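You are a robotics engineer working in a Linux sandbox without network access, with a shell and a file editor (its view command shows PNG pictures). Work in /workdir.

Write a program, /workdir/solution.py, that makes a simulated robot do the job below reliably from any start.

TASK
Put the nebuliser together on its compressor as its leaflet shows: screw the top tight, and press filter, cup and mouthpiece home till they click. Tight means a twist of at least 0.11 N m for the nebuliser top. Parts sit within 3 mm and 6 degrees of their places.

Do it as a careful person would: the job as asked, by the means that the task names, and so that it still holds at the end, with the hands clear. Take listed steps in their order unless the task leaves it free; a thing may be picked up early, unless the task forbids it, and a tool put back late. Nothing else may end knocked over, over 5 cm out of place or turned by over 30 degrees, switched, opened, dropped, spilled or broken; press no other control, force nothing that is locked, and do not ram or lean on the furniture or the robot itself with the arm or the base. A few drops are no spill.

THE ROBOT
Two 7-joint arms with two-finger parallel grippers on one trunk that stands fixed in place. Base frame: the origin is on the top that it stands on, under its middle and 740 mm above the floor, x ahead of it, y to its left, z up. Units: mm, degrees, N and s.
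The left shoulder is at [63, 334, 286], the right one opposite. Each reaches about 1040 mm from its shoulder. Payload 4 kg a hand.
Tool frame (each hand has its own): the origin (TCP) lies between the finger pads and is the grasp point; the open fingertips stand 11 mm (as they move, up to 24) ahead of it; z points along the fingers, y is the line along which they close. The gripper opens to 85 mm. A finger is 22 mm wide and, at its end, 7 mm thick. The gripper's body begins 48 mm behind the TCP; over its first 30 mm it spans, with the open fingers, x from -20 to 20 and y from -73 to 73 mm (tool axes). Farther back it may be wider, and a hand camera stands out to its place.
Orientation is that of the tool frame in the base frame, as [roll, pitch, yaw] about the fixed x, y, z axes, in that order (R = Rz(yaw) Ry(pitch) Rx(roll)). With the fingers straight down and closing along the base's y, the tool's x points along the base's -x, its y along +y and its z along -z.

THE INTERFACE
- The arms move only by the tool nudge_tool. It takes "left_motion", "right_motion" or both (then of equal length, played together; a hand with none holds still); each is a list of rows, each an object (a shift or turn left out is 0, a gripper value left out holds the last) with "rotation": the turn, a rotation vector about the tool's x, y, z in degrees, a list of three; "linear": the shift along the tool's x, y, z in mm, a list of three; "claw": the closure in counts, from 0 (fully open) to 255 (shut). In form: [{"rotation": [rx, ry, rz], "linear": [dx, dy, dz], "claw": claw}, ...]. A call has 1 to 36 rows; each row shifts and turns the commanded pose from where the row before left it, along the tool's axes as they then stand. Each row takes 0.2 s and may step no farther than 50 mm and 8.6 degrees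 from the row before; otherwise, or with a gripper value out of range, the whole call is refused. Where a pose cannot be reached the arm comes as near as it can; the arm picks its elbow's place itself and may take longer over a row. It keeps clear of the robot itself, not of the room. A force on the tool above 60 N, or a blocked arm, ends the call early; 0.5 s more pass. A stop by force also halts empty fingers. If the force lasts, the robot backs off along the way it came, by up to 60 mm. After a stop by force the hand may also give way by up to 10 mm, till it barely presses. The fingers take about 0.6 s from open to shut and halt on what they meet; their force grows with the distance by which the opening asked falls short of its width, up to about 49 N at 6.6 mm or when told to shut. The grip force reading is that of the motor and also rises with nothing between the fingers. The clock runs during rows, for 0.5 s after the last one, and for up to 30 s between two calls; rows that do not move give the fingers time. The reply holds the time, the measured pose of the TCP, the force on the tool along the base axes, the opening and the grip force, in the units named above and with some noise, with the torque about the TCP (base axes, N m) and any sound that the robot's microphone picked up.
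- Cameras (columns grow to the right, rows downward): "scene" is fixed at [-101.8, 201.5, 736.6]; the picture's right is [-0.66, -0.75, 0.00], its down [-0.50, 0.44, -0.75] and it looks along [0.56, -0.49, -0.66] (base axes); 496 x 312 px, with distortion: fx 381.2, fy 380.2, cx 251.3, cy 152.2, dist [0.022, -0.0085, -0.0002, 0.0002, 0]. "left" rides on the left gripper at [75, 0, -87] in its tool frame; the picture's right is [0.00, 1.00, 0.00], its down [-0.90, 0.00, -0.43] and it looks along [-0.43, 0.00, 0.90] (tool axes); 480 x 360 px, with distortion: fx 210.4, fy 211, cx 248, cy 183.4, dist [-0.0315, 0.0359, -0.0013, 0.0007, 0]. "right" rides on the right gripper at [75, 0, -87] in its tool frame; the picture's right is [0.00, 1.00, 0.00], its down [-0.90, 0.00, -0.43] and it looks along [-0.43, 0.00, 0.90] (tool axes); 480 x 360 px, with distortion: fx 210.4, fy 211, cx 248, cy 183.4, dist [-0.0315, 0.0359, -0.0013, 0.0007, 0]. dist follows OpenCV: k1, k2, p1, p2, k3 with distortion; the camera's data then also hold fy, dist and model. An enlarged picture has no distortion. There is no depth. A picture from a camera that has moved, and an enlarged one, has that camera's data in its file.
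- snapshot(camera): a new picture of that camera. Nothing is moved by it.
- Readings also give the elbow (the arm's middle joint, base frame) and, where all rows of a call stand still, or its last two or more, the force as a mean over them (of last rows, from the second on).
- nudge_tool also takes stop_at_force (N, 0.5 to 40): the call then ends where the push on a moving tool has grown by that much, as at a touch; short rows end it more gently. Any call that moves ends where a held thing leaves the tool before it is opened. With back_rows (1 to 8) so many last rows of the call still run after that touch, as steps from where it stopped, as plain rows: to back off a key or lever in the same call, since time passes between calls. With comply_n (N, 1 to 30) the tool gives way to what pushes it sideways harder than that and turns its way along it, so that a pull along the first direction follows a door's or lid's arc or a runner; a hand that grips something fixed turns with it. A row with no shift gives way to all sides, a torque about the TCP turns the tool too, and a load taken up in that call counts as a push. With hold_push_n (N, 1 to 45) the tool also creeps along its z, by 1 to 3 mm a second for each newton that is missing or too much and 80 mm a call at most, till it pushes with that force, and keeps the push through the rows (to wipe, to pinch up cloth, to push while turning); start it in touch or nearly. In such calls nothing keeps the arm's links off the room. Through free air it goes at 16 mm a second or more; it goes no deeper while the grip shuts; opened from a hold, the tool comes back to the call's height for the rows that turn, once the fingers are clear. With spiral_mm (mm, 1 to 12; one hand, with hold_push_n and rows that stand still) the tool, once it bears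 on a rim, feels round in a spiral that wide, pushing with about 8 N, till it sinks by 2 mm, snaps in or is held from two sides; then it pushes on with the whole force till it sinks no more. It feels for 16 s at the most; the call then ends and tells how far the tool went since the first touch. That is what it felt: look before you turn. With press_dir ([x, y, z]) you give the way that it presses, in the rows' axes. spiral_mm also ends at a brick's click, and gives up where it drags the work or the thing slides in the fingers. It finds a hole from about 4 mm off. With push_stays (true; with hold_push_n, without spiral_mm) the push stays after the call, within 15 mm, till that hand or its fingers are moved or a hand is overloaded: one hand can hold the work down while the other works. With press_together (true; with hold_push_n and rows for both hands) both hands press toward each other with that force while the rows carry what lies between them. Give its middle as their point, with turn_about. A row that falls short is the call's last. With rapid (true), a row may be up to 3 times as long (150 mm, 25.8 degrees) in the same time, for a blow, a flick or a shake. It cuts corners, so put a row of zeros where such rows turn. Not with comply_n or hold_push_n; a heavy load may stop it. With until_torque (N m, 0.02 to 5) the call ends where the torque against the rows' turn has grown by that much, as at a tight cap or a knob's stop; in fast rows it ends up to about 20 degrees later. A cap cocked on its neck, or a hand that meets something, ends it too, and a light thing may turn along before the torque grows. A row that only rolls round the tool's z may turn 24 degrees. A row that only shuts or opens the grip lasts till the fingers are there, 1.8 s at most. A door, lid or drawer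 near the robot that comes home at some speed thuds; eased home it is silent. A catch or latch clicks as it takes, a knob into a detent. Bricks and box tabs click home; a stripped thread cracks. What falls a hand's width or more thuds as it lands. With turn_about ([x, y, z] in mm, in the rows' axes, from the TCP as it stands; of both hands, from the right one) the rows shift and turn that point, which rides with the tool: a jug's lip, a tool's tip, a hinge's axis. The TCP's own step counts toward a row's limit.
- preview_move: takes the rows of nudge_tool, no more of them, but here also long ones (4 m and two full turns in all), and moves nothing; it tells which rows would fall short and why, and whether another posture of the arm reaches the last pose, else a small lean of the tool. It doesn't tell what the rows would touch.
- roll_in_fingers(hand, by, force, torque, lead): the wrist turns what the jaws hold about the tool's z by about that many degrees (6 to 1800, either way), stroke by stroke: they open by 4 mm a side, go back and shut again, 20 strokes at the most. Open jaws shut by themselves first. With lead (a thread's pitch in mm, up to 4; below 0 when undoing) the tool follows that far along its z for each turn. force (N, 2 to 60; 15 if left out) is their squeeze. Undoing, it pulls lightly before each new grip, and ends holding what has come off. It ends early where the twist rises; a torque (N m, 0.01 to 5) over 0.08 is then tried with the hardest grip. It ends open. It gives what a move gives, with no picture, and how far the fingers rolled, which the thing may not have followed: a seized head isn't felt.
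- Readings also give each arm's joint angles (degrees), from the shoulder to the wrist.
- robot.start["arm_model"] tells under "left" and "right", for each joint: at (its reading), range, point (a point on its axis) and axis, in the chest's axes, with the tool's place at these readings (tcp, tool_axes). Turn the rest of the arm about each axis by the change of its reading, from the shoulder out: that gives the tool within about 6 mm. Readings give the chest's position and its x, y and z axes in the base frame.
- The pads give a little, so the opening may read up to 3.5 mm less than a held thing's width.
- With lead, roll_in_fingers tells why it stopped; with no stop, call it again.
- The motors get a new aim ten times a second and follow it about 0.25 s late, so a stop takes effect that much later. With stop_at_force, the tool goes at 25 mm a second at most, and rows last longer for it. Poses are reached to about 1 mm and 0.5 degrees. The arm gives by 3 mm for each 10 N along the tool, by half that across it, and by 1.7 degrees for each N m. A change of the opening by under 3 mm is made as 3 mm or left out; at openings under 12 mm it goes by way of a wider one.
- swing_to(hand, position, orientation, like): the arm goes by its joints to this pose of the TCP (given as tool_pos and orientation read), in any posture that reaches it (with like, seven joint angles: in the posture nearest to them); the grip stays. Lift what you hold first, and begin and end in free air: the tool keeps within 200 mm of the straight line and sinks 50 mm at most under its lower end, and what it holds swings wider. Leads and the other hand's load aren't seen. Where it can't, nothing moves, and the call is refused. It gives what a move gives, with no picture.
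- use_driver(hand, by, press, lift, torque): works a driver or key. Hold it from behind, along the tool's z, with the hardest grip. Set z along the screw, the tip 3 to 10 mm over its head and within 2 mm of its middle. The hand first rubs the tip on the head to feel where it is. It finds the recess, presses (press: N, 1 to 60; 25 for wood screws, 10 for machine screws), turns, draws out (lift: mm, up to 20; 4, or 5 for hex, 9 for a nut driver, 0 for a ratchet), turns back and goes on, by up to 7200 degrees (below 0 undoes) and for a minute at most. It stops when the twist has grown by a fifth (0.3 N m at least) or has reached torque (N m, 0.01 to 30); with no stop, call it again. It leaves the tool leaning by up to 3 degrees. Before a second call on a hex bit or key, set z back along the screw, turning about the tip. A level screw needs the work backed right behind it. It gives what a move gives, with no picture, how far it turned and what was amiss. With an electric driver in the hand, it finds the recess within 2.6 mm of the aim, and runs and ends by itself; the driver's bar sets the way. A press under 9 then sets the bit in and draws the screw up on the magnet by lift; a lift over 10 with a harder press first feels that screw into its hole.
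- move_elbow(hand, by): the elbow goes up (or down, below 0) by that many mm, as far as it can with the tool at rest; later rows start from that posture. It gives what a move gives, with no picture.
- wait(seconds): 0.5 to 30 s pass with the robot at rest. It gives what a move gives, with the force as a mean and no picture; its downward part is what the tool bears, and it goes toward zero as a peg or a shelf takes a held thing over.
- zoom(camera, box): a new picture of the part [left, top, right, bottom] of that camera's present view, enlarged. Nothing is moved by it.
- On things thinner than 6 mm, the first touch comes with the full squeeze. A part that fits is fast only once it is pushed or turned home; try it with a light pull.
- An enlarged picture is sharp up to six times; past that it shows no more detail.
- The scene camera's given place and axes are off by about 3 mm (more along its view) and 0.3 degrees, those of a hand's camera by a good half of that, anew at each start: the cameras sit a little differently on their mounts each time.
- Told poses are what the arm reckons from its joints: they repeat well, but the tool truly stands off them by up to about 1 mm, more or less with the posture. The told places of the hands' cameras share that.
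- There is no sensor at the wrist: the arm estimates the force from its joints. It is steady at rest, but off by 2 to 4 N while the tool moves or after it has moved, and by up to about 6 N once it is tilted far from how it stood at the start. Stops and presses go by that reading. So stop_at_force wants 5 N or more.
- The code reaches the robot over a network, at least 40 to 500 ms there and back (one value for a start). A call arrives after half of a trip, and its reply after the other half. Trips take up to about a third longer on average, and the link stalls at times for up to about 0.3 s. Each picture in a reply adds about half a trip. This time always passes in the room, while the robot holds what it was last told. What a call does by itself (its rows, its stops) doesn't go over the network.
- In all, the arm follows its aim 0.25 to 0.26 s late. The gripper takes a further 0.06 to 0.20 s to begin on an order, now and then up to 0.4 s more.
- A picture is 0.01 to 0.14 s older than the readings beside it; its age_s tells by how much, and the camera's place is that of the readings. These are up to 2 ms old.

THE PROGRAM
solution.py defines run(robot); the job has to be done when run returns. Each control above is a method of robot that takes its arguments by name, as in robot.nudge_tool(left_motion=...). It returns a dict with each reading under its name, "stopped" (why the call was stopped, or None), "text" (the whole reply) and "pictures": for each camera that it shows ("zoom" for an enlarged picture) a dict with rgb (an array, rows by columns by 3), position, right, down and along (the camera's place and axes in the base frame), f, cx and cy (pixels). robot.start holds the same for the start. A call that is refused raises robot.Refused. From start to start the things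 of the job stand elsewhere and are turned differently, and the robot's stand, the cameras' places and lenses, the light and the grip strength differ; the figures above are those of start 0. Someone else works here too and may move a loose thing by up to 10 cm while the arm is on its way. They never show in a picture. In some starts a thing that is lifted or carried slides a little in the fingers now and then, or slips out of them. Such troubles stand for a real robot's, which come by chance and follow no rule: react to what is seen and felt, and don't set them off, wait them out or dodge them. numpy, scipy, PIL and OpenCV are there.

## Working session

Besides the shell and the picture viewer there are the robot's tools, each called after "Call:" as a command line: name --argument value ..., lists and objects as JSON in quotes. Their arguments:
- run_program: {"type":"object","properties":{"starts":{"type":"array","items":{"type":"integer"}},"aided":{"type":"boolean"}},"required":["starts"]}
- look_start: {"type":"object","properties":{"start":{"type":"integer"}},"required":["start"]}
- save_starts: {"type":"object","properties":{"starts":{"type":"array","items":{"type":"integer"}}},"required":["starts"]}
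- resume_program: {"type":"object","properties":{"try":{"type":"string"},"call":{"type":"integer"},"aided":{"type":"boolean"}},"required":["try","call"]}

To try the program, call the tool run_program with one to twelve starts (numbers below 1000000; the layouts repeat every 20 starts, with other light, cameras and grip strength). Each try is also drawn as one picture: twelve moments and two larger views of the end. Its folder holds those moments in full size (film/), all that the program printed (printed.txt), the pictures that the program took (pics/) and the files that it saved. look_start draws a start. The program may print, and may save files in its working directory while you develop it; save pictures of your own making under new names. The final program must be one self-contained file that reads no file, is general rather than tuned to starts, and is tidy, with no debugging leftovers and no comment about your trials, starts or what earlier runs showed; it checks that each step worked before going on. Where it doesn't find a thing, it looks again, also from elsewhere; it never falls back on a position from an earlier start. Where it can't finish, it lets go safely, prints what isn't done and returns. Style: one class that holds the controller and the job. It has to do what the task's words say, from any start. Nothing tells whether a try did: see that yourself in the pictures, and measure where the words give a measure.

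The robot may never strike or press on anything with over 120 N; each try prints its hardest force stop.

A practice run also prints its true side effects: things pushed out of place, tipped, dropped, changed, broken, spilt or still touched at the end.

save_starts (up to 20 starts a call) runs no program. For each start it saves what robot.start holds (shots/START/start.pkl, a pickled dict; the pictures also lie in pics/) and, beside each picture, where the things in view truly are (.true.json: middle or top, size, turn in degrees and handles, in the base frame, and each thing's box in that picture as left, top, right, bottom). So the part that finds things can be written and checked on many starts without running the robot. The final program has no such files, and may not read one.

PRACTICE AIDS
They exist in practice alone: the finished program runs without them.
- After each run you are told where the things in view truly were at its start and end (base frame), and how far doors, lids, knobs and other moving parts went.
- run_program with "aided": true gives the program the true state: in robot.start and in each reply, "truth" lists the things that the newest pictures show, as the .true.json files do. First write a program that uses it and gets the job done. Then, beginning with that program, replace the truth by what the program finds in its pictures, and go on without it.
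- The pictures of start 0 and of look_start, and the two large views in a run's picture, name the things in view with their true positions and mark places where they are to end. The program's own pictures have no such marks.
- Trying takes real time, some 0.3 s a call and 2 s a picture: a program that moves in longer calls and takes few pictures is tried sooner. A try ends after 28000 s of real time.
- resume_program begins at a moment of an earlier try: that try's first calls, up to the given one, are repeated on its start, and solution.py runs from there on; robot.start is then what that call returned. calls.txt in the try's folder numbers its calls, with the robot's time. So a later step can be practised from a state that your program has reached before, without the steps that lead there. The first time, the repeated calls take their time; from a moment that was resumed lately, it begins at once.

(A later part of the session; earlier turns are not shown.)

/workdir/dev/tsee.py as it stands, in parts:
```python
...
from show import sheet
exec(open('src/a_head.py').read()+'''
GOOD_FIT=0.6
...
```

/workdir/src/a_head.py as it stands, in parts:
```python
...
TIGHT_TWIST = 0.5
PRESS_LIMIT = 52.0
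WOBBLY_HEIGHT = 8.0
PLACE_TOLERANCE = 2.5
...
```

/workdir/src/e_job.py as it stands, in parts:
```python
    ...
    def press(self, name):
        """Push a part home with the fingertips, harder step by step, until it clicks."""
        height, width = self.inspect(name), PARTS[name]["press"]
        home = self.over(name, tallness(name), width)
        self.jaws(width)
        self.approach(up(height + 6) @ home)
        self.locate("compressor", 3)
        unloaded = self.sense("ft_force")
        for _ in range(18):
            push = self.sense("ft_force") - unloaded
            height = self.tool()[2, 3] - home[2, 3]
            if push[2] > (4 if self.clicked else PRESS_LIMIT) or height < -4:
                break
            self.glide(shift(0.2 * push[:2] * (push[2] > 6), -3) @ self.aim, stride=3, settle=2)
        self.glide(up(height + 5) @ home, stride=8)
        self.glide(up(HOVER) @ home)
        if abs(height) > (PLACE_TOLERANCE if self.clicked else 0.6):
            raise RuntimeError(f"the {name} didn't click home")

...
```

```bash
cd /workdir && cat src/c_see.py; cat dev/build.sh dev/full.py dev/sum.sh dev/lg.sh
```

```text
    # ------------------------------------------------------------------ seeing

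    def picture(self, point=None, span=None):
        """A picture of the hand's camera: the whole view, or this many mm around a point."""
        arm, tool = self.arms[self.hand], self.tool()
        size = arm["lens"]["size"]
        middle, half = size / 2, size / 2
        if point is not None:
            camera = dict(arm["lens"], pose=tool @ arm["mount"])
            depth = max(apply(inverse(camera["pose"]), point)[2], 20)
            half = half * np.clip(span * camera["f"] / depth / size[1], 1 / MAX_ZOOM, 1)
            middle = np.clip(project(camera, point), half, size - half)
        box = np.clip(np.r_[middle - half, middle + half], 0, np.r_[size, size])
        picture = self.develop(self.order("zoom", camera=self.hand, box=box.tolist())["pictures"]["zoom"])
        picture["hand"] = [apply(tool, piece) for piece in hand_blocks(self.width())]
        picture["load"] = self.pieces(self.held, tool @ self.hold) if self.held else []
        return picture

    def develop(self, raw):
        pose = shift(raw["position"])
        pose[:3, :3] = Rotation.from_matrix(np.c_[raw["right"], raw["down"], raw["along"]]).as_matrix()
        rgb = np.ascontiguousarray(raw["rgb"], np.uint8)
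        tone = cv2.GaussianBlur(np.log(rgb + np.float32(25)), (0, 0), 1.1)
        grain = max(float(np.median(length(tone[:, 2:] - tone[:, :-2]))) / 2, 0.002)
        return {"pose": pose @ self.camera_error, "f": raw["f"], "centre": np.array([raw["cx"], raw["cy"]]),
                "size": np.array(rgb.shape[1::-1], float), "rgb": rgb, "tone": tone, "grain": grain}

    def layers(self, name):
        """A thing's convex pieces, front layer first; the compressor includes what is mounted on it."""
        if name != "compressor":
            return [SHAPES[name][PARTS[name]["sunk"] if name in self.mounted else 0:]]
        mounted = [apply(seat, piece) for part, seat in self.mounted.items() for piece in SHAPES[part]]
        return [SHAPES[name] + mounted, [HOUSING]]

    def pieces(self, name, pose):
        return [apply(pose, piece) for layer in self.layers(name) for piece in layer]

    def solids(self, name):
        return [bounding_solid(self.places[name], piece) for layer in self.layers(name) for piece in layer]

    def screens(self, picture, name, pose):
        """What may hide the thing: the hand, what it holds, and whatever the line of sight from it draws near."""
        if name == self.held:
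            return picture["hand"]
        screens, eye = picture["hand"] + picture["load"], picture["pose"][:3, 3]
        middle = apply(pose, MIDDLE[name])
        start, onward = (np.r_[middle + step * unit(eye - middle), 0][None] for step in (0, 10))
        for other in self.places.keys() - {name}:
            for piece, bounds in zip(self.pieces(other, self.places[other]), self.solids(other)):
                ahead = (piece.mean(0) - eye) @ picture["pose"][:3, 2] > 30
                if ahead and clearance(onward, [bounds]) < clearance(start, [bounds]):
                    screens.append(piece)
        return screens

    def edge_equations(self, name, pose, picture, screens, reach):
        """Weighted rows that tie small motions of the thing and of the camera to the edges found."""
        points, pixels, normals, share = outline(picture, self.layers(name), pose, screens)
        if len(points) < 15:
            return np.zeros((0, 12)), np.zeros(0), 0.0
        misses, found = nearest_edges(picture, pixels, normals, reach)
        axes, eye = picture["pose"][:3, :3], picture["pose"][:3, 3]
        local = (points - eye) @ axes
        pull = np.c_[normals, -(normals * local[:, :2]).sum(1) / local[:, 2]] @ axes.T * picture["f"] / local[:, 2:]
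        rows = np.c_[pull, np.radians(np.cross(points - apply(pose, MIDDLE[name]), pull)),
                     -pull @ axes, -np.radians(np.cross(points - eye, pull)) @ axes]
        weights = found / np.hypot(1, misses / (reach / 3)) / (reach / 2)
        quality = np.mean(found * np.exp(-(misses / 2) ** 2)) * min(1, share / (0.2 if name == "compressor" else 0.6))
        return rows * weights[:, None], misses * weights, quality

    def refine(self, name, pose, views, freedom, calibrate=False):
        """Fit a pose to (picture, screens) views; gives the pose, its quality and the camera's error."""
        prior = np.diag([0] * 6 + ([0.3] * 3 + [30.0] * 3 if calibrate else [1e9] * 6))
        prior[:6, :6] = np.linalg.inv(freedom)
        is_round = name in PARTS and not PARTS[name]["period"]
        total, error = np.zeros(12), np.eye(4)
        for reach in (24, 18, 14) * calibrate + (12, 9, 6, 5, 4, 3, 3, 3):
            rows, misses, qualities = zip(*(
                self.edge_equations(name, pose, dict(picture, pose=picture["pose"] @ error), screens, reach)
                for picture, screens in views))
            rows, misses = np.vstack(rows), np.hstack(misses)
            step = np.linalg.solve(rows.T @ rows + prior, rows.T @ misses - prior @ total)
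            total += step
            middle, idle_spin = apply(pose, MIDDLE[name]), is_round * step[3:6] @ pose[:3, 2]
            pose = shift(middle + step[:3]) @ turn(step[3:6]) @ shift(-middle) @ pose @ turn(Z, -idle_spin)
            error = shift(total[6:9]) @ turn(total[9:])
        return pose, min(qualities), error

    def match(self, name, guesses, picture, reach, freedom=None):
        """Slide each guessed pose over the picture by up to reach mm and refine the likeliest.

        Without a freedom of its own the thing is taken to rest on the table. Gives (pose, quality).
        """
        screens = self.screens(picture, name, guesses[0])
        depth = apply(inverse(picture["pose"]) @ guesses[0], MIDDLE[name])[2]
        cells = int(np.clip(reach * picture["f"] / max(depth, 20) / 3, 1, 60))
        if "edges" not in picture:
            picture["edges"] = edge_maps(picture)
        maps = [np.pad(evidence, cells + 1) for evidence in picture["edges"]]
        ranked = []
        for guess in guesses:
            _, pixels, normals, _ = outline(picture, self.layers(name), guess, screens, 7)
            if len(pixels) < 10:
                continue
            directions = np.round(bearing(normals.T) / 22.5).astype(int) % 8
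            votes = sum(maps[direction][v:v + 2 * cells + 1, u:u + 2 * cells + 1]
                        for direction, (u, v) in zip(directions, np.round(pixels / 3).astype(int) + 1))
            peaks = np.argwhere((votes == cv2.dilate(votes, np.ones((3, 3)))) & (votes > 0.7 * votes.max()))
            ranked += [(votes[v, u] / (len(pixels) + 10), guess, 3.0 * (np.array([u, v]) - cells)) for v, u in peaks]
        fits = [(guesses[0], 0.0)]
        for _, guess, slide in sorted(ranked, key=lambda entry: -entry[0])[:4]:
            middle = apply(guess, MIDDLE[name])
            offset, spread = picture["pose"][:3, :2] @ slide * depth / picture["f"], freedom
            if freedom is None:
                level = sight(picture, project(picture, middle) + slide, middle[2]) - middle
                offset = level if length(level) < 3 * length(offset) else offset * (1, 1, 0)
                spread = leeway(np.eye(4), (10, 10, 0.1 if self.calibrated else 1), (0.02, 0.02, 15),
                                guess[:3, 2], 10 * (name == "cup"))
            fits.append(self.refine(name, shift(offset) @ guess, [(picture, screens)], spread)[:2])
        return max(fits, key=lambda fit: fit[1])

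    def spots(self, picture, name):
        """Places just over the table or the deck where the picture shows the thing's colour, likeliest first."""
        likeness, known = tint(picture, name), picture["hand"] + picture["load"]
        for other, place in self.places.items():
            known += [apply(place, piece) for piece in self.layers(other)[0]]
        for piece in known:
            hull = cv2.convexHull(np.clip(project(picture, piece), -2000, 2000).astype(np.int32))
            cv2.polylines(cv2.fillConvexPoly(likeness, hull, 0), [hull], True, 0, 5)
        compressor = self.places.get("compressor")
        if compressor is not None:
            hull = cv2.convexHull(np.clip(project(picture, apply(compressor, HOUSING)), -2000, 2000).astype(np.int32))
            cv2.polylines(likeness, [hull], True, 0, 9)
        likeness = cv2.GaussianBlur(likeness, (0, 0), 6 if name in ("cup", "mouthpiece") else 3)
        rows, columns = np.nonzero((likeness == cv2.dilate(likeness, np.ones((15, 15)))) & (likeness > 0.025))
        spots = []
        for pixel in np.c_[columns, rows][np.argsort(-likeness[rows, columns])]:
            spot = sight(picture, pixel, SWITCH[2] if name == "compressor" else SPOT_HEIGHT)
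            above = sight(picture, pixel, DECK + SPOT_HEIGHT)
            if compressor is not None and (np.abs(apply(inverse(compressor), above)) < HOUSING.max(0))[:2].all():
                spot = above
            on_table = all(low < value < high for value, (low, high) in zip(spot, TABLE))
            if on_table and clearance(np.r_[spot, 0][None], self.fixtures) > 10:
                spots.append(spot)
        return spots

    def identify(self, name, spot):
        """Look closely at a spot and try every way in which the thing could lie there."""
        if name == "compressor":
            guesses = [shift(spot) @ turn(Z, yaw) @ inverse(shift(SWITCH)) for yaw in range(0, 360, 5)]
            return self.match(name, guesses, self.picture(spot, 270), 10)
        picture, place, fits = self.picture(spot, 120), spot - SPOT_HEIGHT * Z, []
        for tilt, spin in RESTS[name]:
            period = 360 if tilt % 180 else PARTS[name]["period"]
            guesses = [resting(name, place, heading, tilt, spin) for heading in range(0, period or 1, 6)]
            pose, quality = self.match(name, guesses, picture, 28)
            fits.append((pose, quality - 0.08 * (tilt != RESTS[name][0][0])))
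        return max(fits, key=lambda fit: fit[1])

    def search(self, name, spots):
        for spot in spots:
            pose, quality = self.identify(name, spot)
            if quality > GOOD_FIT:
                self.places[name] = pose
                return

    def confirm(self, name, reach=8):
        """Measure a thing anew where it was last seen; forget its place if it isn't there."""
        place = grounded(name, self.places.pop(name))
        picture = self.picture(apply(place, MIDDLE[name]), 190 if name == "compressor" else 95)
        guesses = [place @ turn(Z, spin) for spin in ((0, -20, 20) if name == "cup" else (0,))]
        pose, quality = max((self.match(name, [guess], picture, reach) for guess in guesses), key=lambda fit: fit[1])
        if quality > (FAIR_FIT if min(gap(name, pose, guess) for guess in guesses) < 4 else GOOD_FIT):
            self.places[name] = pose
        return name in self.places

    def locate(self, name, reach=8):
        if not self.confirm(name, reach):
            raise RuntimeError(f"the {name} is no longer where it was")
        return self.places[name]

    def find_leaflet(self, picture):
        """The leaflet's stand and the rail on the wall behind it, from the long edge where it meets the table."""
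        xs, ys = np.arange(370.0, 590.0, 1.5), np.arange(-520.0, 150.0, 5.0)
        lines = []
        for slant in np.arange(-12, 12.1, 0.5):
            frame = shift(0, -180, 0) @ turn(Z, slant) @ shift(0, 180, 0)
            grid = np.stack(np.broadcast_arrays(xs[:, None], ys, 0.0), -1)
            grey = sample(picture["tone"], project(picture, apply(frame, grid))).mean(2)
            rise = cv2.blur(np.clip(grey[4:] - grey[:-4], -0.06, 0.06), (84, 1), borderType=cv2.BORDER_CONSTANT)
            lines += [(row.max(), x, frame @ shift(x, ys[row.argmax()], 0)) for row, x in zip(rise, xs[2:])]
        strongest = max(line[0] for line in lines)
        nearest = min(x for strength, x, _ in lines if strength > 0.75 * strongest)
        foot = max((line for line in lines if line[1] < nearest + 8), key=lambda line: line[0])[2]
        return [solid(foot @ turn(Y, 28) @ shift(97, 0, 100), 100, 235, 205),
                solid(shift(foot[0, 3] + 245, -770, 360), 100, 400, 70)]


#!/bin/bash
# usage: build.sh script [state.pkl]
cd /workdir; cat src/[a-e]_*.py dev/dbg.py > solution.py
[ -n "$2" ] && echo "BLOB='$(base64 -w0 $2)'" >> solution.py || echo "BLOB=None" >> solution.py
cat $1 >> solution.py; python3 -c "import solution"
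def run(robot):
    Dbg(robot).run()
#!/bin/bash
python3 - "$@" <<'PY'
import sys,glob,re
for d in sorted(glob.glob(f'/workdir/runs/{sys.argv[1]}_start*'),key=lambda d:int(d.split('start')[1])):
    L=open(d+'/log.txt').read()
    ins=' '.join(f"{n[0]}{q[1:]}/{float(v.split()[2]):.1f}" for n,q,v in re.findall(r'FIT insp (\w+) q([\d.]+) \[([^]]*)\]',L)[:9])
    S=L.split('>> screw')[-1].split('>> advance mouth')[0]
    tz=re.findall(r'nudge.* Tz ([-\d.]+) w 4[345]',S)[-3:]
    mq=sorted((q,a,n) for a,n,q in re.findall(r'FIT (conf|hold) (\w+) q([\d.]+)',L) if (a,n)!=('hold','baff'))[:2]
    print(d.split('_')[-1],ins,'| spir',L.count('spir'),'snaps',L.count('snap'),'Tz',*tz,'| minq',*[' '.join(m) for m in mq],'|',re.findall(r'\[\d+ (\d+s)\]',L)[-1])
PY
#!/bin/bash
# lg.sh run from to [width]
awk -v a=$2 -v b=$3 '{n=substr($1,2)+0; if(n>=a&&n<=b)print}' /workdir/runs/$1/log.txt | sed -E 's/stopped in row ([0-9]+) \((right|left) hand\): the force on the tool changed.*/STOP\1/; s/, / /g; s/  +/ /g; s/\[ /[/g; s/ [0-9]+s\]/]/' | cut -c1-${4:-150}
```

```bash
cd /workdir && cat dev/dbg.py | head -120; ls runs | tail -30
```

```text
import pickle, time, base64, sys, traceback
from PIL import Image, ImageDraw
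np.set_printoptions(precision=2, suppress=True, linewidth=170)
def P6(M): return np.r_[M[:3,3],rotation_vector(M)].round(2)
class Dbg(NebuliserJob):
    calls=0
    def log(s,*a):
        with open('log.txt','a') as f: print(f"[{s.calls} {s.reading['clock']:.0f}s]",*a,file=f)
    def order(s,control,**kw):
        r=NebuliserJob.order(s,control,**kw); s.calls+=1; h=s.hand
        ex=[l[:110] for l in r['text'].split('\n') if not l.startswith(('left_','right_','chest','clock','right joints','left joints'))]
        if control=='zoom':
            s.tr={t['name'].split()[-1]:t for t in r.get('truth',[])}
            s.seen=getattr(s,'seen',{})
            for k,t in s.tr.items():
                if k in SHAPES:
                    if k in s.seen and k!=s.held and length(np.subtract(t['centre'],s.seen[k][0]))>15 and not s.seen[k][2]: s.log('MOVED',k,s.seen[k][:2],t['centre'],t['tilt'])
                    s.seen[k]=(t['centre'],s.calls,k==s.held)
            if 'heard' in r['text']: s.log('zoom',ex)
            return r
        R=s.reading; s.line=' '.join(map(str,[R[h+'_tool_pos'],R[h+'_orientation'],'F',R[h+'_ft_force'],'Tz',R[h+'_ft_torque'][2],'w',R[h+'_width'],R[h+'_gripper_force'],ex or '']))
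        s.log(control[:5],''.join(k[:4]+' ' for k in kw if k not in('right_motion','left_motion','position','orientation','like','hand')),s.line); return r
    def draw(s,name,pose,q,picture,tag):
        im=picture['rgb'].copy()
        for a in outline(picture,s.layers(name),pose,picture['hand'] if tag=='in' else s.screens(picture,name,pose))[1]: cv2.circle(im,(int(round(a[0])),int(round(a[1]))),1,(255,0,0),-1)
        Image.fromarray(im).save(f'm{s.calls:03d}_{name[:4]}_{tag}{q*100:.0f}.jpg',quality=85)
    def match(s,name,guesses,picture,*a,**k):
        pose,q=NebuliserJob.match(s,name,guesses,picture,*a,**k); s.lastpic=picture
        who=sys._getframe(1).f_code.co_name
        if who=='inspect':
            s.report(who,name,pose,q,guesses[0])
        return pose,q
    def picture(s,*a):
        s.lastpic=NebuliserJob.picture(s,*a); s.fits=[]; return s.lastpic
    def refine(s,*a,**k):
        r=NebuliserJob.refine(s,*a,**k); s.fits.append(r); return r
    def report(s,who,name,pose,q,old):
        s.draw(name,pose,q,s.lastpic,who[:2]); t=s.tr.get(name); e=''
        if t:
            c=np.vstack(SHAPES[name]); c=(0,0,46) if name=='compressor' else (c.max(0)+c.min(0))/2
            e=f"err {(apply(pose,c)-t['centre']).round(1)} tilt {angle_between(pose[:3,2],Z):.0f}/{t['tilt']}"
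            if t['tilt']<10 and name in('cup','mouthpiece'): e+=f" yaw {(bearing(pose[:3,0])-t['yaw']+15)%30-15:.1f}"
        s.log('  FIT',who,name[:4],f'q{q:.2f}',(apply(pose,MIDDLE[name])-apply(old,MIDDLE[name])).round(1),rotation_vector(inverse(old)@pose).round(1),e)
    def confirm(s,name,*a):
        old=s.places[name]; r=NebuliserJob.confirm(s,name,*a); p,q,_=max(s.fits+[(old,0,0)],key=lambda f:f[1]); s.report('conf' if r else 'LOST',name,p,q,old); return r
    def check_hold(s):
        old=s.tool()@s.hold; NebuliserJob.check_hold(s); p=s.tool()@s.hold
        s.report('hold',s.held,p,min(s.fits,key=lambda f:gap(s.held,f[0],p))[1],old)
    def inspect(s,name):
        try: return NebuliserJob.inspect(s,name)
        finally:
            if 'compressor' in s.places and s.fits:
                p,q,_=max(s.fits,key=lambda f:f[1]); s.report('insp',name,p,q,s.places['compressor']@PARTS[name]['seat'])
    def identify(s,name,spot,*a):
        pose,q=NebuliserJob.identify(s,name,spot,*a); s.log('  ID',name,f'q{q:.2f}',apply(pose,MIDDLE[name]).round(1),f'tilt {angle_between(pose[:3,2],Z):.0f}')
        if q>0.5: s.draw(name,pose,q,s.lastpic,'id')
        return pose,q
    def truth(s,*names):
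        r=s.robot.snapshot(camera='scene'); s.calls+=1
        return [(t['name'].split()[-1],t['centre'],t['yaw'],t['tilt'],t['foot_top_z']) for t in r.get('truth',[]) if t['name'].split()[-1] in names]
    def save(s,tag=''):
        d={k:v for k,v in s.__dict__.items() if k not in('robot','lastpic','fits')}; d['reading']={k:v for k,v in s.reading.items() if k!='pictures'}
        d['arms']={h:dict(a,lens={k:v for k,v in a['lens'].items() if k not in('rgb','tone')}) for h,a in s.arms.items()}
        d['start0']={k:s.robot.start[k] for k in('arm_model','chest position')}
        pickle.dump(d,open(f'state{s.calls:03d}{tag}.pkl','wb'))
    @classmethod
    def load(c,robot,blob):
        s=c.__new__(c); s.__dict__.update(pickle.loads(base64.b64decode(blob))); s.robot=robot; robot.start.update(s.start0); return s
def _trace(fn):
    base=getattr(NebuliserJob,fn)
    def f(s,*a,**k):
        s.log('>>',fn,*[x for x in a if isinstance(x,str)])
        if fn in('advance','insert','press','screw','lay_down'): s.save()
        t=time.process_time()
        try: r=base(s,*a,**k)
        except RuntimeError as e:
            if fn=='advance': s.log('!!',e); print(f'[{s.calls}]',end=' ')
            raise
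        if fn=='calibrate': s.log('CAM',P6(s.camera_error))
        if fn=='stopover': s.log('   ->',r[:3,3].round(),f'tilt {angle_between(r[:3,2],Z):.0f} cpu {time.process_time()-t:.1f}'); print(f'({s.held[:3]})',end=' ')
        if fn=='best_grasp' and r: s.log('   ->',f'lean {angle_between(r[0][:3,2],-Z):.0f} w {r[1]} cpu {time.process_time()-t:.1f}',s.joints(r[0]).round())
        if fn=='change_hands': print('(hands changed)')
        return r
    setattr(Dbg,fn,f)
for _f in 'advance survey calibrate pick insert press screw lay_down stopover best_grasp change_hands back_off'.split(): _trace(_f)
025_start2
025_start3
025_start32
025_start8
026_start1
026_start10
026_start2
026_start4
026_start5
026_start6
026_start7
026_start9
027_start11
027_start12
027_start13
027_start14
027_start15
027_start16
027_start17
027_start18
027_start19
027_start40
028_start1
028_start11
028_start12
028_start16
028_start18
028_start43
028_start48
028_start7
```

```bash
cd /workdir && for r in 028_start7 028_start11 028_start43; do echo == $r; awk '/>> press/{p=1} />> advance/{p=0} p' runs/$r/log.txt | grep -E "press|nudge" | sed -E 's/, / /g; s/  +/ /g' | cut -c1-170; done
```

```text
== 028_start7
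[61 94s] >> press filter
[65 98s] nudge [257.4 -134.7 193.1] [-179.9 0.1 44.9] F [0.2 -0.5 0.9] Tz 0.0 w 0.0 32.4 
[66 102s] nudge stop [257.7 -133.2 131.0] [-179.9 0.1 44.9] F [0.7 0.4 2.2] Tz -0.15 w 0.0 32.3 
[68 104s] nudge [257.8 -133.3 128.0] [-179.9 0.1 44.9] F [0.5 0.9 1.8] Tz -0.11 w 0.0 32.3 
[69 105s] nudge [257.9 -133.4 125.3] [-179.9 0.1 44.9] F [1.1 0.9 2.9] Tz -0.12 w 0.0 35.2 
[70 107s] nudge [258.0 -133.3 125.2] [-179.9 0.1 44.9] F [0.0 -0.2 10.3] Tz -0.11 w 0.0 35.1 
[71 108s] nudge [257.9 -133.3 125.1] [-180.0 0.1 44.9] F [-1.3 -1.6 18.5] Tz -0.12 w 0.0 35.0 
[72 110s] nudge [257.8 -133.3 125.0] [180.0 -0.1 44.9] F [-1.6 -1.8 26.1] Tz -0.12 w 0.0 34.1 
[73 112s] nudge [257.4 -133.4 124.0] [180.0 -0.1 44.9] F [-1.5 -1.8 30.3] Tz -0.12 w 0.0 34.6 ['heard: snap']
[74 113s] nudge [257.4 -133.5 129.2] [-179.9 0.1 44.9] F [0.6 1.2 0.4] Tz -0.24 w 0.0 32.4 
[75 115s] nudge [257.8 -132.9 193.6] [-179.9 0.1 44.9] F [0.5 0.2 1.5] Tz -0.26 w 0.0 32.5 
[170 272s] >> press cup
[174 275s] nudge [331.1 -164.8 229.7] [179.8 0.2 31.2] F [1.6 -1.0 0.7] Tz -0.31 w 27.7 0.0 
[175 279s] nudge stop [331.2 -165.7 167.5] [179.8 0.2 31.2] F [-0.4 -0.4 1.1] Tz -0.18 w 27.7 0.0 
[177 281s] nudge [331.4 -165.6 165.1] [179.8 0.2 31.2] F [-0.7 -0.2 0.7] Tz -0.15 w 27.7 0.1 
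[178 282s] nudge [331.4 -165.6 162.1] [179.8 0.2 31.2] F [-0.8 0.1 0.7] Tz -0.19 w 27.7 0.1 
[179 284s] nudge [331.8 -165.1 161.5] [179.8 0.1 31.2] F [-1.3 -0.2 6.3] Tz -0.21 w 28.1 0.5 
[180 285s] nudge [332.1 -165.1 161.4] [179.9 -0.1 31.2] F [-1.8 -0.3 12.3] Tz -0.2 w 28.1 0.5 
[181 287s] nudge [332.1 -164.6 161.2] [179.7 -0.1 31.1] F [-2.6 -2.5 19.7] Tz -0.2 w 28.4 2.3 
[182 289s] nudge [332.2 -164.7 161.0] [179.7 -0.2 31.2] F [-3.1 -2.1 26.6] Tz -0.2 w 28.4 3.6 
[183 290s] nudge [331.9 -164.9 159.9] [179.7 -0.3 31.2] F [-3.9 -2.6 31.4] Tz -0.23 w 28.7 5.4 ['heard: snap']
[184 292s] nudge [331.5 -165.2 164.8] [179.8 0.2 31.2] F [-1.0 0.3 0.4] Tz -0.16 w 27.7 0.1 
[185 294s] nudge [331.2 -165.3 229.6] [179.8 0.2 31.2] F [0.6 -0.2 -0.2] Tz -0.29 w 27.7 0.0 
[408 658s] >> press mouthpiece
[412 669s] nudge [329.9 -166.5 281.2] [179.8 -0.2 31.1] F [0.2 -0.7 2.0] Tz -0.28 w 0.0 23.0 
[413 673s] nudge stop [330.3 -167.0 223.5] [179.8 -0.2 31.2] F [1.7 0.8 1.6] Tz -0.11 w 0.0 23.5 
[415 675s] nudge [330.4 -167.0 220.4] [179.8 -0.2 31.2] F [0.9 0.5 1.0] Tz -0.15 w 0.0 23.0 
[416 676s] nudge [330.4 -166.9 217.1] [179.8 -0.2 31.2] F [0.1 -0.2 1.5] Tz -0.17 w 0.0 23.4 
[417 677s] nudge [330.6 -166.8 217.0] [179.9 -0.4 31.1] F [0.1 -0.1 6.1] Tz -0.2 w 0.0 34.6 
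[418 679s] nudge [330.7 -166.8 216.9] [179.9 -0.4 31.1] F [-0.9 -0.7 12.9] Tz -0.19 w 0.0 34.9 
[419 680s] nudge [330.8 -166.6 216.8] [179.9 -0.4 31.1] F [-2.3 -1.5 19.8] Tz -0.19 w 0.0 34.8 
[420 682s] nudge [330.7 -166.7 216.0] [179.8 -0.6 31.1] F [-2.0 -2.0 25.5] Tz -0.23 w 0.0 35.2 
[421 684s] nudge [330.4 -166.8 215.3] [179.8 -0.8 31.1] F [-1.2 -1.8 29.6] Tz -0.19 w 0.0 34.5 
[422 685s] nudge [330.1 -167.0 211.5] [179.8 -0.9 31.1] F [0.2 -1.3 28.3] Tz -0.25 w 0.0 35.2 ['heard: snap']
[423 687s] nudge [329.8 -167.5 216.3] [179.8 -0.2 31.2] F [0.1 0.2 1.1] Tz -0.2 w 0.0 23.3 
[424 689s] nudge [329.9 -166.9 281.3] [179.9 -0.2 31.1] F [0.8 0.7 2.0] Tz -0.2 w 0.0 23.5 
== 028_start11
[51 76s] >> press filter
[55 79s] nudge [442.2 -43.6 193.3] [-180.0 0.3 36.8] F [0.2 1.2 -1.2] Tz 0.03 w 0.0 32.0 
[56 83s] nudge stop [442.3 -43.4 131.9] [-180.0 0.3 36.8] F [-0.3 0.4 -1.0] Tz -0.07 w 0.0 32.2 
[58 84s] nudge [442.6 -43.2 129.1] [-180.0 0.3 36.8] F [-0.1 0.1 -0.9] Tz 0.26 w 0.0 32.0 
[59 86s] nudge [442.4 -43.0 126.1] [-180.0 0.3 36.8] F [0.2 0.3 -1.2] Tz 0.03 w 0.0 31.6 
[60 87s] nudge [443.2 -42.8 124.7] [-180.0 0.2 36.8] F [0.1 -0.6 2.8] Tz 0.0 w 0.0 29.7 
[61 88s] nudge [443.3 -42.6 124.6] [-180.0 -0.1 36.8] F [0.0 -0.7 8.1] Tz 0.05 w 0.0 29.8 
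[62 90s] nudge [443.5 -42.7 124.5] [-179.9 0.0 36.8] F [-2.2 -1.4 12.1] Tz 0.05 w 0.0 29.5 
[63 91s] nudge [443.0 -42.8 123.7] [-180.0 0.0 36.8] F [-2.5 -3.1 16.9] Tz 0.08 w 0.0 29.6 ['heard: snap']
[64 92s] nudge [442.7 -43.2 128.7] [180.0 0.2 36.8] F [-0.1 -0.2 -0.9] Tz 0.08 w 0.0 32.4 
[65 94s] nudge [442.3 -43.7 193.5] [180.0 0.1 36.8] F [0.6 -0.1 -1.9] Tz 0.02 w 0.0 32.2 
[185 288s] >> press cup
[189 291s] nudge [409.4 -116.3 229.7] [-180.0 -0.1 31.4] F [0.7 1.0 -0.9] Tz -0.13 w 27.6 0.1 
[190 295s] nudge stop [409.6 -116.1 167.9] [-180.0 -0.1 31.4] F [1.0 -0.6 -1.5] Tz 0.02 w 27.6 0.0 
[192 296s] nudge [409.6 -115.9 164.9] [-180.0 -0.1 31.4] F [1.9 -0.2 -1.4] Tz -0.08 w 27.6 0.1 
[193 298s] nudge [409.9 -115.9 161.8] [-180.0 -0.1 31.4] F [2.1 0.7 -1.4] Tz -0.04 w 27.6 0.0 
[194 299s] nudge [410.0 -115.5 161.1] [-180.0 -0.2 31.4] F [1.3 0.1 2.7] Tz -0.12 w 27.6 0.0 
[195 300s] nudge [410.2 -115.6 160.9] [-180.0 -0.3 31.5] F [0.0 0.1 8.4] Tz -0.11 w 27.9 0.4 
[196 302s] nudge [410.3 -115.1 160.8] [179.8 -0.3 31.5] F [-0.6 -1.9 14.5] Tz -0.06 w 27.9 1.6 
[197 303s] nudge [410.5 -115.3 159.6] [179.9 -0.4 31.5] F [-1.2 -1.6 19.1] Tz 0.0 w 28.3 2.1 ['heard: snap']
[198 304s] nudge [409.4 -115.8 164.1] [-180.0 -0.1 31.4] F [0.9 1.9 -1.5] Tz -0.07 w 27.6 0.1 
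[199 306s] nudge [410.3 -115.7 229.8] [-180.0 -0.2 31.4] F [-0.2 -0.1 -0.6] Tz -0.01 w 27.6 0.1 
[380 567s] >> press mouthpiece
[384 575s] nudge [409.4 -115.7 281.7] [179.9 0.1 31.4] F [1.2 0.5 -0.9] Tz -0.06 w 0.0 29.5 
[385 579s] nudge stop [408.7 -115.4 223.8] [179.9 0.1 31.4] F [0.8 0.6 0.1] Tz 0.09 w 0.0 29.5 
[387 580s] nudge [408.9 -115.0 220.9] [179.9 0.1 31.4] F [0.7 0.8 0.0] Tz -0.03 w 0.0 29.2 
[388 582s] nudge [409.1 -115.2 218.0] [179.9 0.1 31.4] F [1.2 0.4 0.2] Tz 0.03 w 0.0 29.2 
[389 583s] nudge [409.4 -114.9 217.5] [179.8 0.0 31.4] F [0.6 -0.5 5.6] Tz 0.08 w 0.0 29.9 
[390 584s] nudge [409.5 -115.0 217.3] [179.8 -0.1 31.4] F [0.6 -1.1 10.1] Tz 0.1 w 0.0 30.1 
[391 586s] nudge [409.3 -115.3 216.5] [179.9 -0.2 31.4] F [-0.3 -1.4 14.6] Tz -0.04 w 0.0 29.7 
[392 587s] nudge [409.7 -115.3 215.6] [179.9 -0.2 31.4] F [-1.0 -2.0 18.5] Tz -0.03 w 0.0 29.8 
[393 588s] nudge [409.4 -115.4 212.1] [179.9 -0.3 31.5] F [-0.7 -1.2 17.9] Tz 0.0 w 0.0 30.3 ['heard: snap']
[394 590s] nudge [408.3 -115.2 217.4] [179.9 0.1 31.4] F [0.9 -0.2 -0.4] Tz 0.0 w 0.0 29.3 
[395 591s] nudge [408.5 -115.2 281.1] [179.9 0.1 31.4] F [1.2 -0.5 -1.4] Tz 0.01 w 0.0 30.0 
== 028_start43
[50 71s] >> press filter
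[54 74s] nudge [349.2 -187.6 192.9] [-180.0 0.0 26.2] F [1.0 0.3 0.6] Tz -0.22 w 0.0 28.7 
[55 77s] nudge stop [349.8 -187.2 131.5] [-180.0 0.0 26.2] F [0.4 -0.7 0.4] Tz -0.15 w 0.0 29.3 
[57 79s] nudge [349.8 -187.2 128.8] [-180.0 0.0 26.2] F [0.5 -1.1 0.4] Tz -0.12 w 0.0 30.1 
[58 80s] nudge [349.8 -187.2 125.5] [-180.0 0.0 26.2] F [-0.2 -0.2 0.3] Tz -0.18 w 0.0 30.3 
[59 81s] nudge [350.3 -187.2 124.5] [-180.0 -0.1 26.2] F [-0.5 -0.5 5.0] Tz -0.21 w 0.0 32.2 
[60 82s] nudge [350.7 -187.0 124.4] [-180.0 -0.1 26.2] F [-2.2 -1.3 12.9] Tz -0.21 w 0.0 32.0 
[61 84s] nudge [350.6 -186.9 124.3] [-179.9 -0.2 26.2] F [-2.5 -0.6 19.6] Tz -0.21 w 0.0 31.7 
[62 85s] nudge [350.5 -186.8 124.3] [-180.0 -0.4 26.2] F [-2.0 -1.1 24.1] Tz -0.21 w 0.0 31.7 
[63 87s] nudge [350.5 -186.7 124.1] [-180.0 -0.4 26.2] F [-3.6 -2.1 31.4] Tz -0.22 w 0.0 31.8 
[64 88s] nudge [350.0 -186.7 123.3] [179.9 -0.4 26.2] F [-2.8 -2.2 37.6] Tz -0.23 w 0.0 32.1 ['heard: snap']
[65 89s] nudge [349.7 -186.6 127.8] [-180.0 0.0 26.2] F [0.0 0.8 0.2] Tz -0.32 w 0.0 29.7 
[66 91s] nudge [349.8 -187.4 193.0] [-180.0 0.0 26.2] F [-0.1 0.2 0.5] Tz -0.24 w 0.0 29.9 
[145 202s] >> press cup
[149 206s] nudge [385.9 -258.7 229.7] [179.9 -0.1 12.2] F [0.1 0.6 0.5] Tz -0.21 w 27.6 0.1 
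[150 210s] nudge stop [386.3 -258.9 167.4] [179.9 -0.1 12.3] F [-0.3 1.5 0.9] Tz -0.21 w 27.6 0.0 
[152 211s] nudge [386.4 -259.0 164.2] [179.9 -0.1 12.2] F [-1.0 1.8 0.6] Tz -0.24 w 27.6 0.1 
[153 213s] nudge [386.6 -258.9 161.4] [179.9 -0.1 12.2] F [0.7 1.8 0.0] Tz -0.34 w 27.6 0.1 
[154 214s] nudge [387.1 -258.8 160.8] [179.9 -0.2 12.3] F [0.7 1.0 5.6] Tz -0.34 w 27.6 0.1 
[155 215s] nudge [387.2 -258.6 160.7] [179.9 -0.3 12.2] F [0.2 0.6 11.3] Tz -0.32 w 28.1 1.4 
[156 216s] nudge [387.4 -258.9 160.5] [180.0 -0.4 12.3] F [-1.3 1.3 18.3] Tz -0.34 w 28.3 2.2 
[157 218s] nudge [387.7 -258.6 160.2] [180.0 -0.4 12.3] F [-2.8 1.0 25.3] Tz -0.34 w 28.8 3.2 
[158 219s] nudge [387.6 -258.7 159.3] [180.0 -0.5 12.3] F [-2.7 0.8 29.0] Tz -0.3 w 28.8 4.1 ['heard: snap']
[159 221s] nudge [386.1 -259.0 164.8] [179.9 -0.2 12.3] F [1.3 0.6 0.6] Tz -0.34 w 27.6 0.1 
[160 222s] nudge [386.4 -258.9 229.4] [179.9 -0.2 12.2] F [0.5 1.8 0.3] Tz -0.3 w 27.6 0.0 
[357 489s] >> press mouthpiece
[361 492s] nudge [384.0 -260.0 281.1] [179.8 0.1 12.0] F [0.0 1.3 0.7] Tz -0.21 w 0.0 29.4 
[362 496s] nudge stop [383.9 -260.4 223.5] [179.8 0.2 12.0] F [-0.4 0.9 2.1] Tz -0.22 w 0.0 29.4 
[364 497s] nudge [384.1 -260.2 220.4] [179.8 0.1 12.0] F [0.2 1.1 2.3] Tz -0.26 w 0.0 29.8 
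[365 498s] nudge [384.0 -260.1 217.5] [179.8 0.2 12.0] F [0.7 0.7 2.0] Tz -0.15 w 0.0 29.8 
[366 499s] nudge [384.2 -260.2 216.5] [179.8 0.1 12.0] F [-0.3 0.6 7.0] Tz -0.05 w 0.0 31.9 
[367 501s] nudge [384.4 -260.1 216.2] [179.8 0.1 12.0] F [-2.1 0.2 13.8] Tz -0.05 w 0.0 31.9 
[368 502s] nudge [384.6 -260.0 215.4] [179.8 0.2 12.0] F [-2.8 0.3 16.9] Tz -0.03 w 0.0 32.4 
[369 503s] nudge [384.2 -259.8 212.3] [179.8 0.0 12.0] F [-2.2 -0.3 16.1] Tz 0.03 w 0.0 31.6 
[370 505s] nudge [384.2 -260.1 210.8] [179.8 -0.1 12.0] F [-2.9 -0.5 19.0] Tz 0.1 w 0.0 31.9 ['heard: snap']
[371 506s] nudge [384.4 -260.1 215.6] [179.8 0.1 12.0] F [-0.2 -0.2 0.1] Tz -0.15 w 0.0 30.0 
[372 508s] nudge [384.1 -260.4 281.3] [179.8 0.2 12.0] F [0.1 0.5 0.8] Tz -0.17 w 0.0 29.4 
```

```bash
cd /workdir && python3 - <<'E'
import re
p='src/e_job.py'; s=open(p).read()
s=s.replace("(4 if self.clicked else PRESS_LIMIT)","(SEATING_PUSH if self.clicked else PRESS_LIMIT)")
open(p,'w').write(s)
p='src/a_head.py'; s=open(p).read()
s=s.replace("PRESS_LIMIT = 52.0\n","SEATING_PUSH = 22.0\nPRESS_LIMIT = 52.0\n")
open(p,'w').write(s)
p='src/d_plan.py'; s=open(p).read().rstrip('\n')+'\n\n'; open(p,'w').write(s)
p='src/c_see.py'; s=open(p).read().rstrip('\n')+'\n\n'; open(p,'w').write(s)
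E
dev/build.sh dev/full.py && echo ok
```

```text
ok
```

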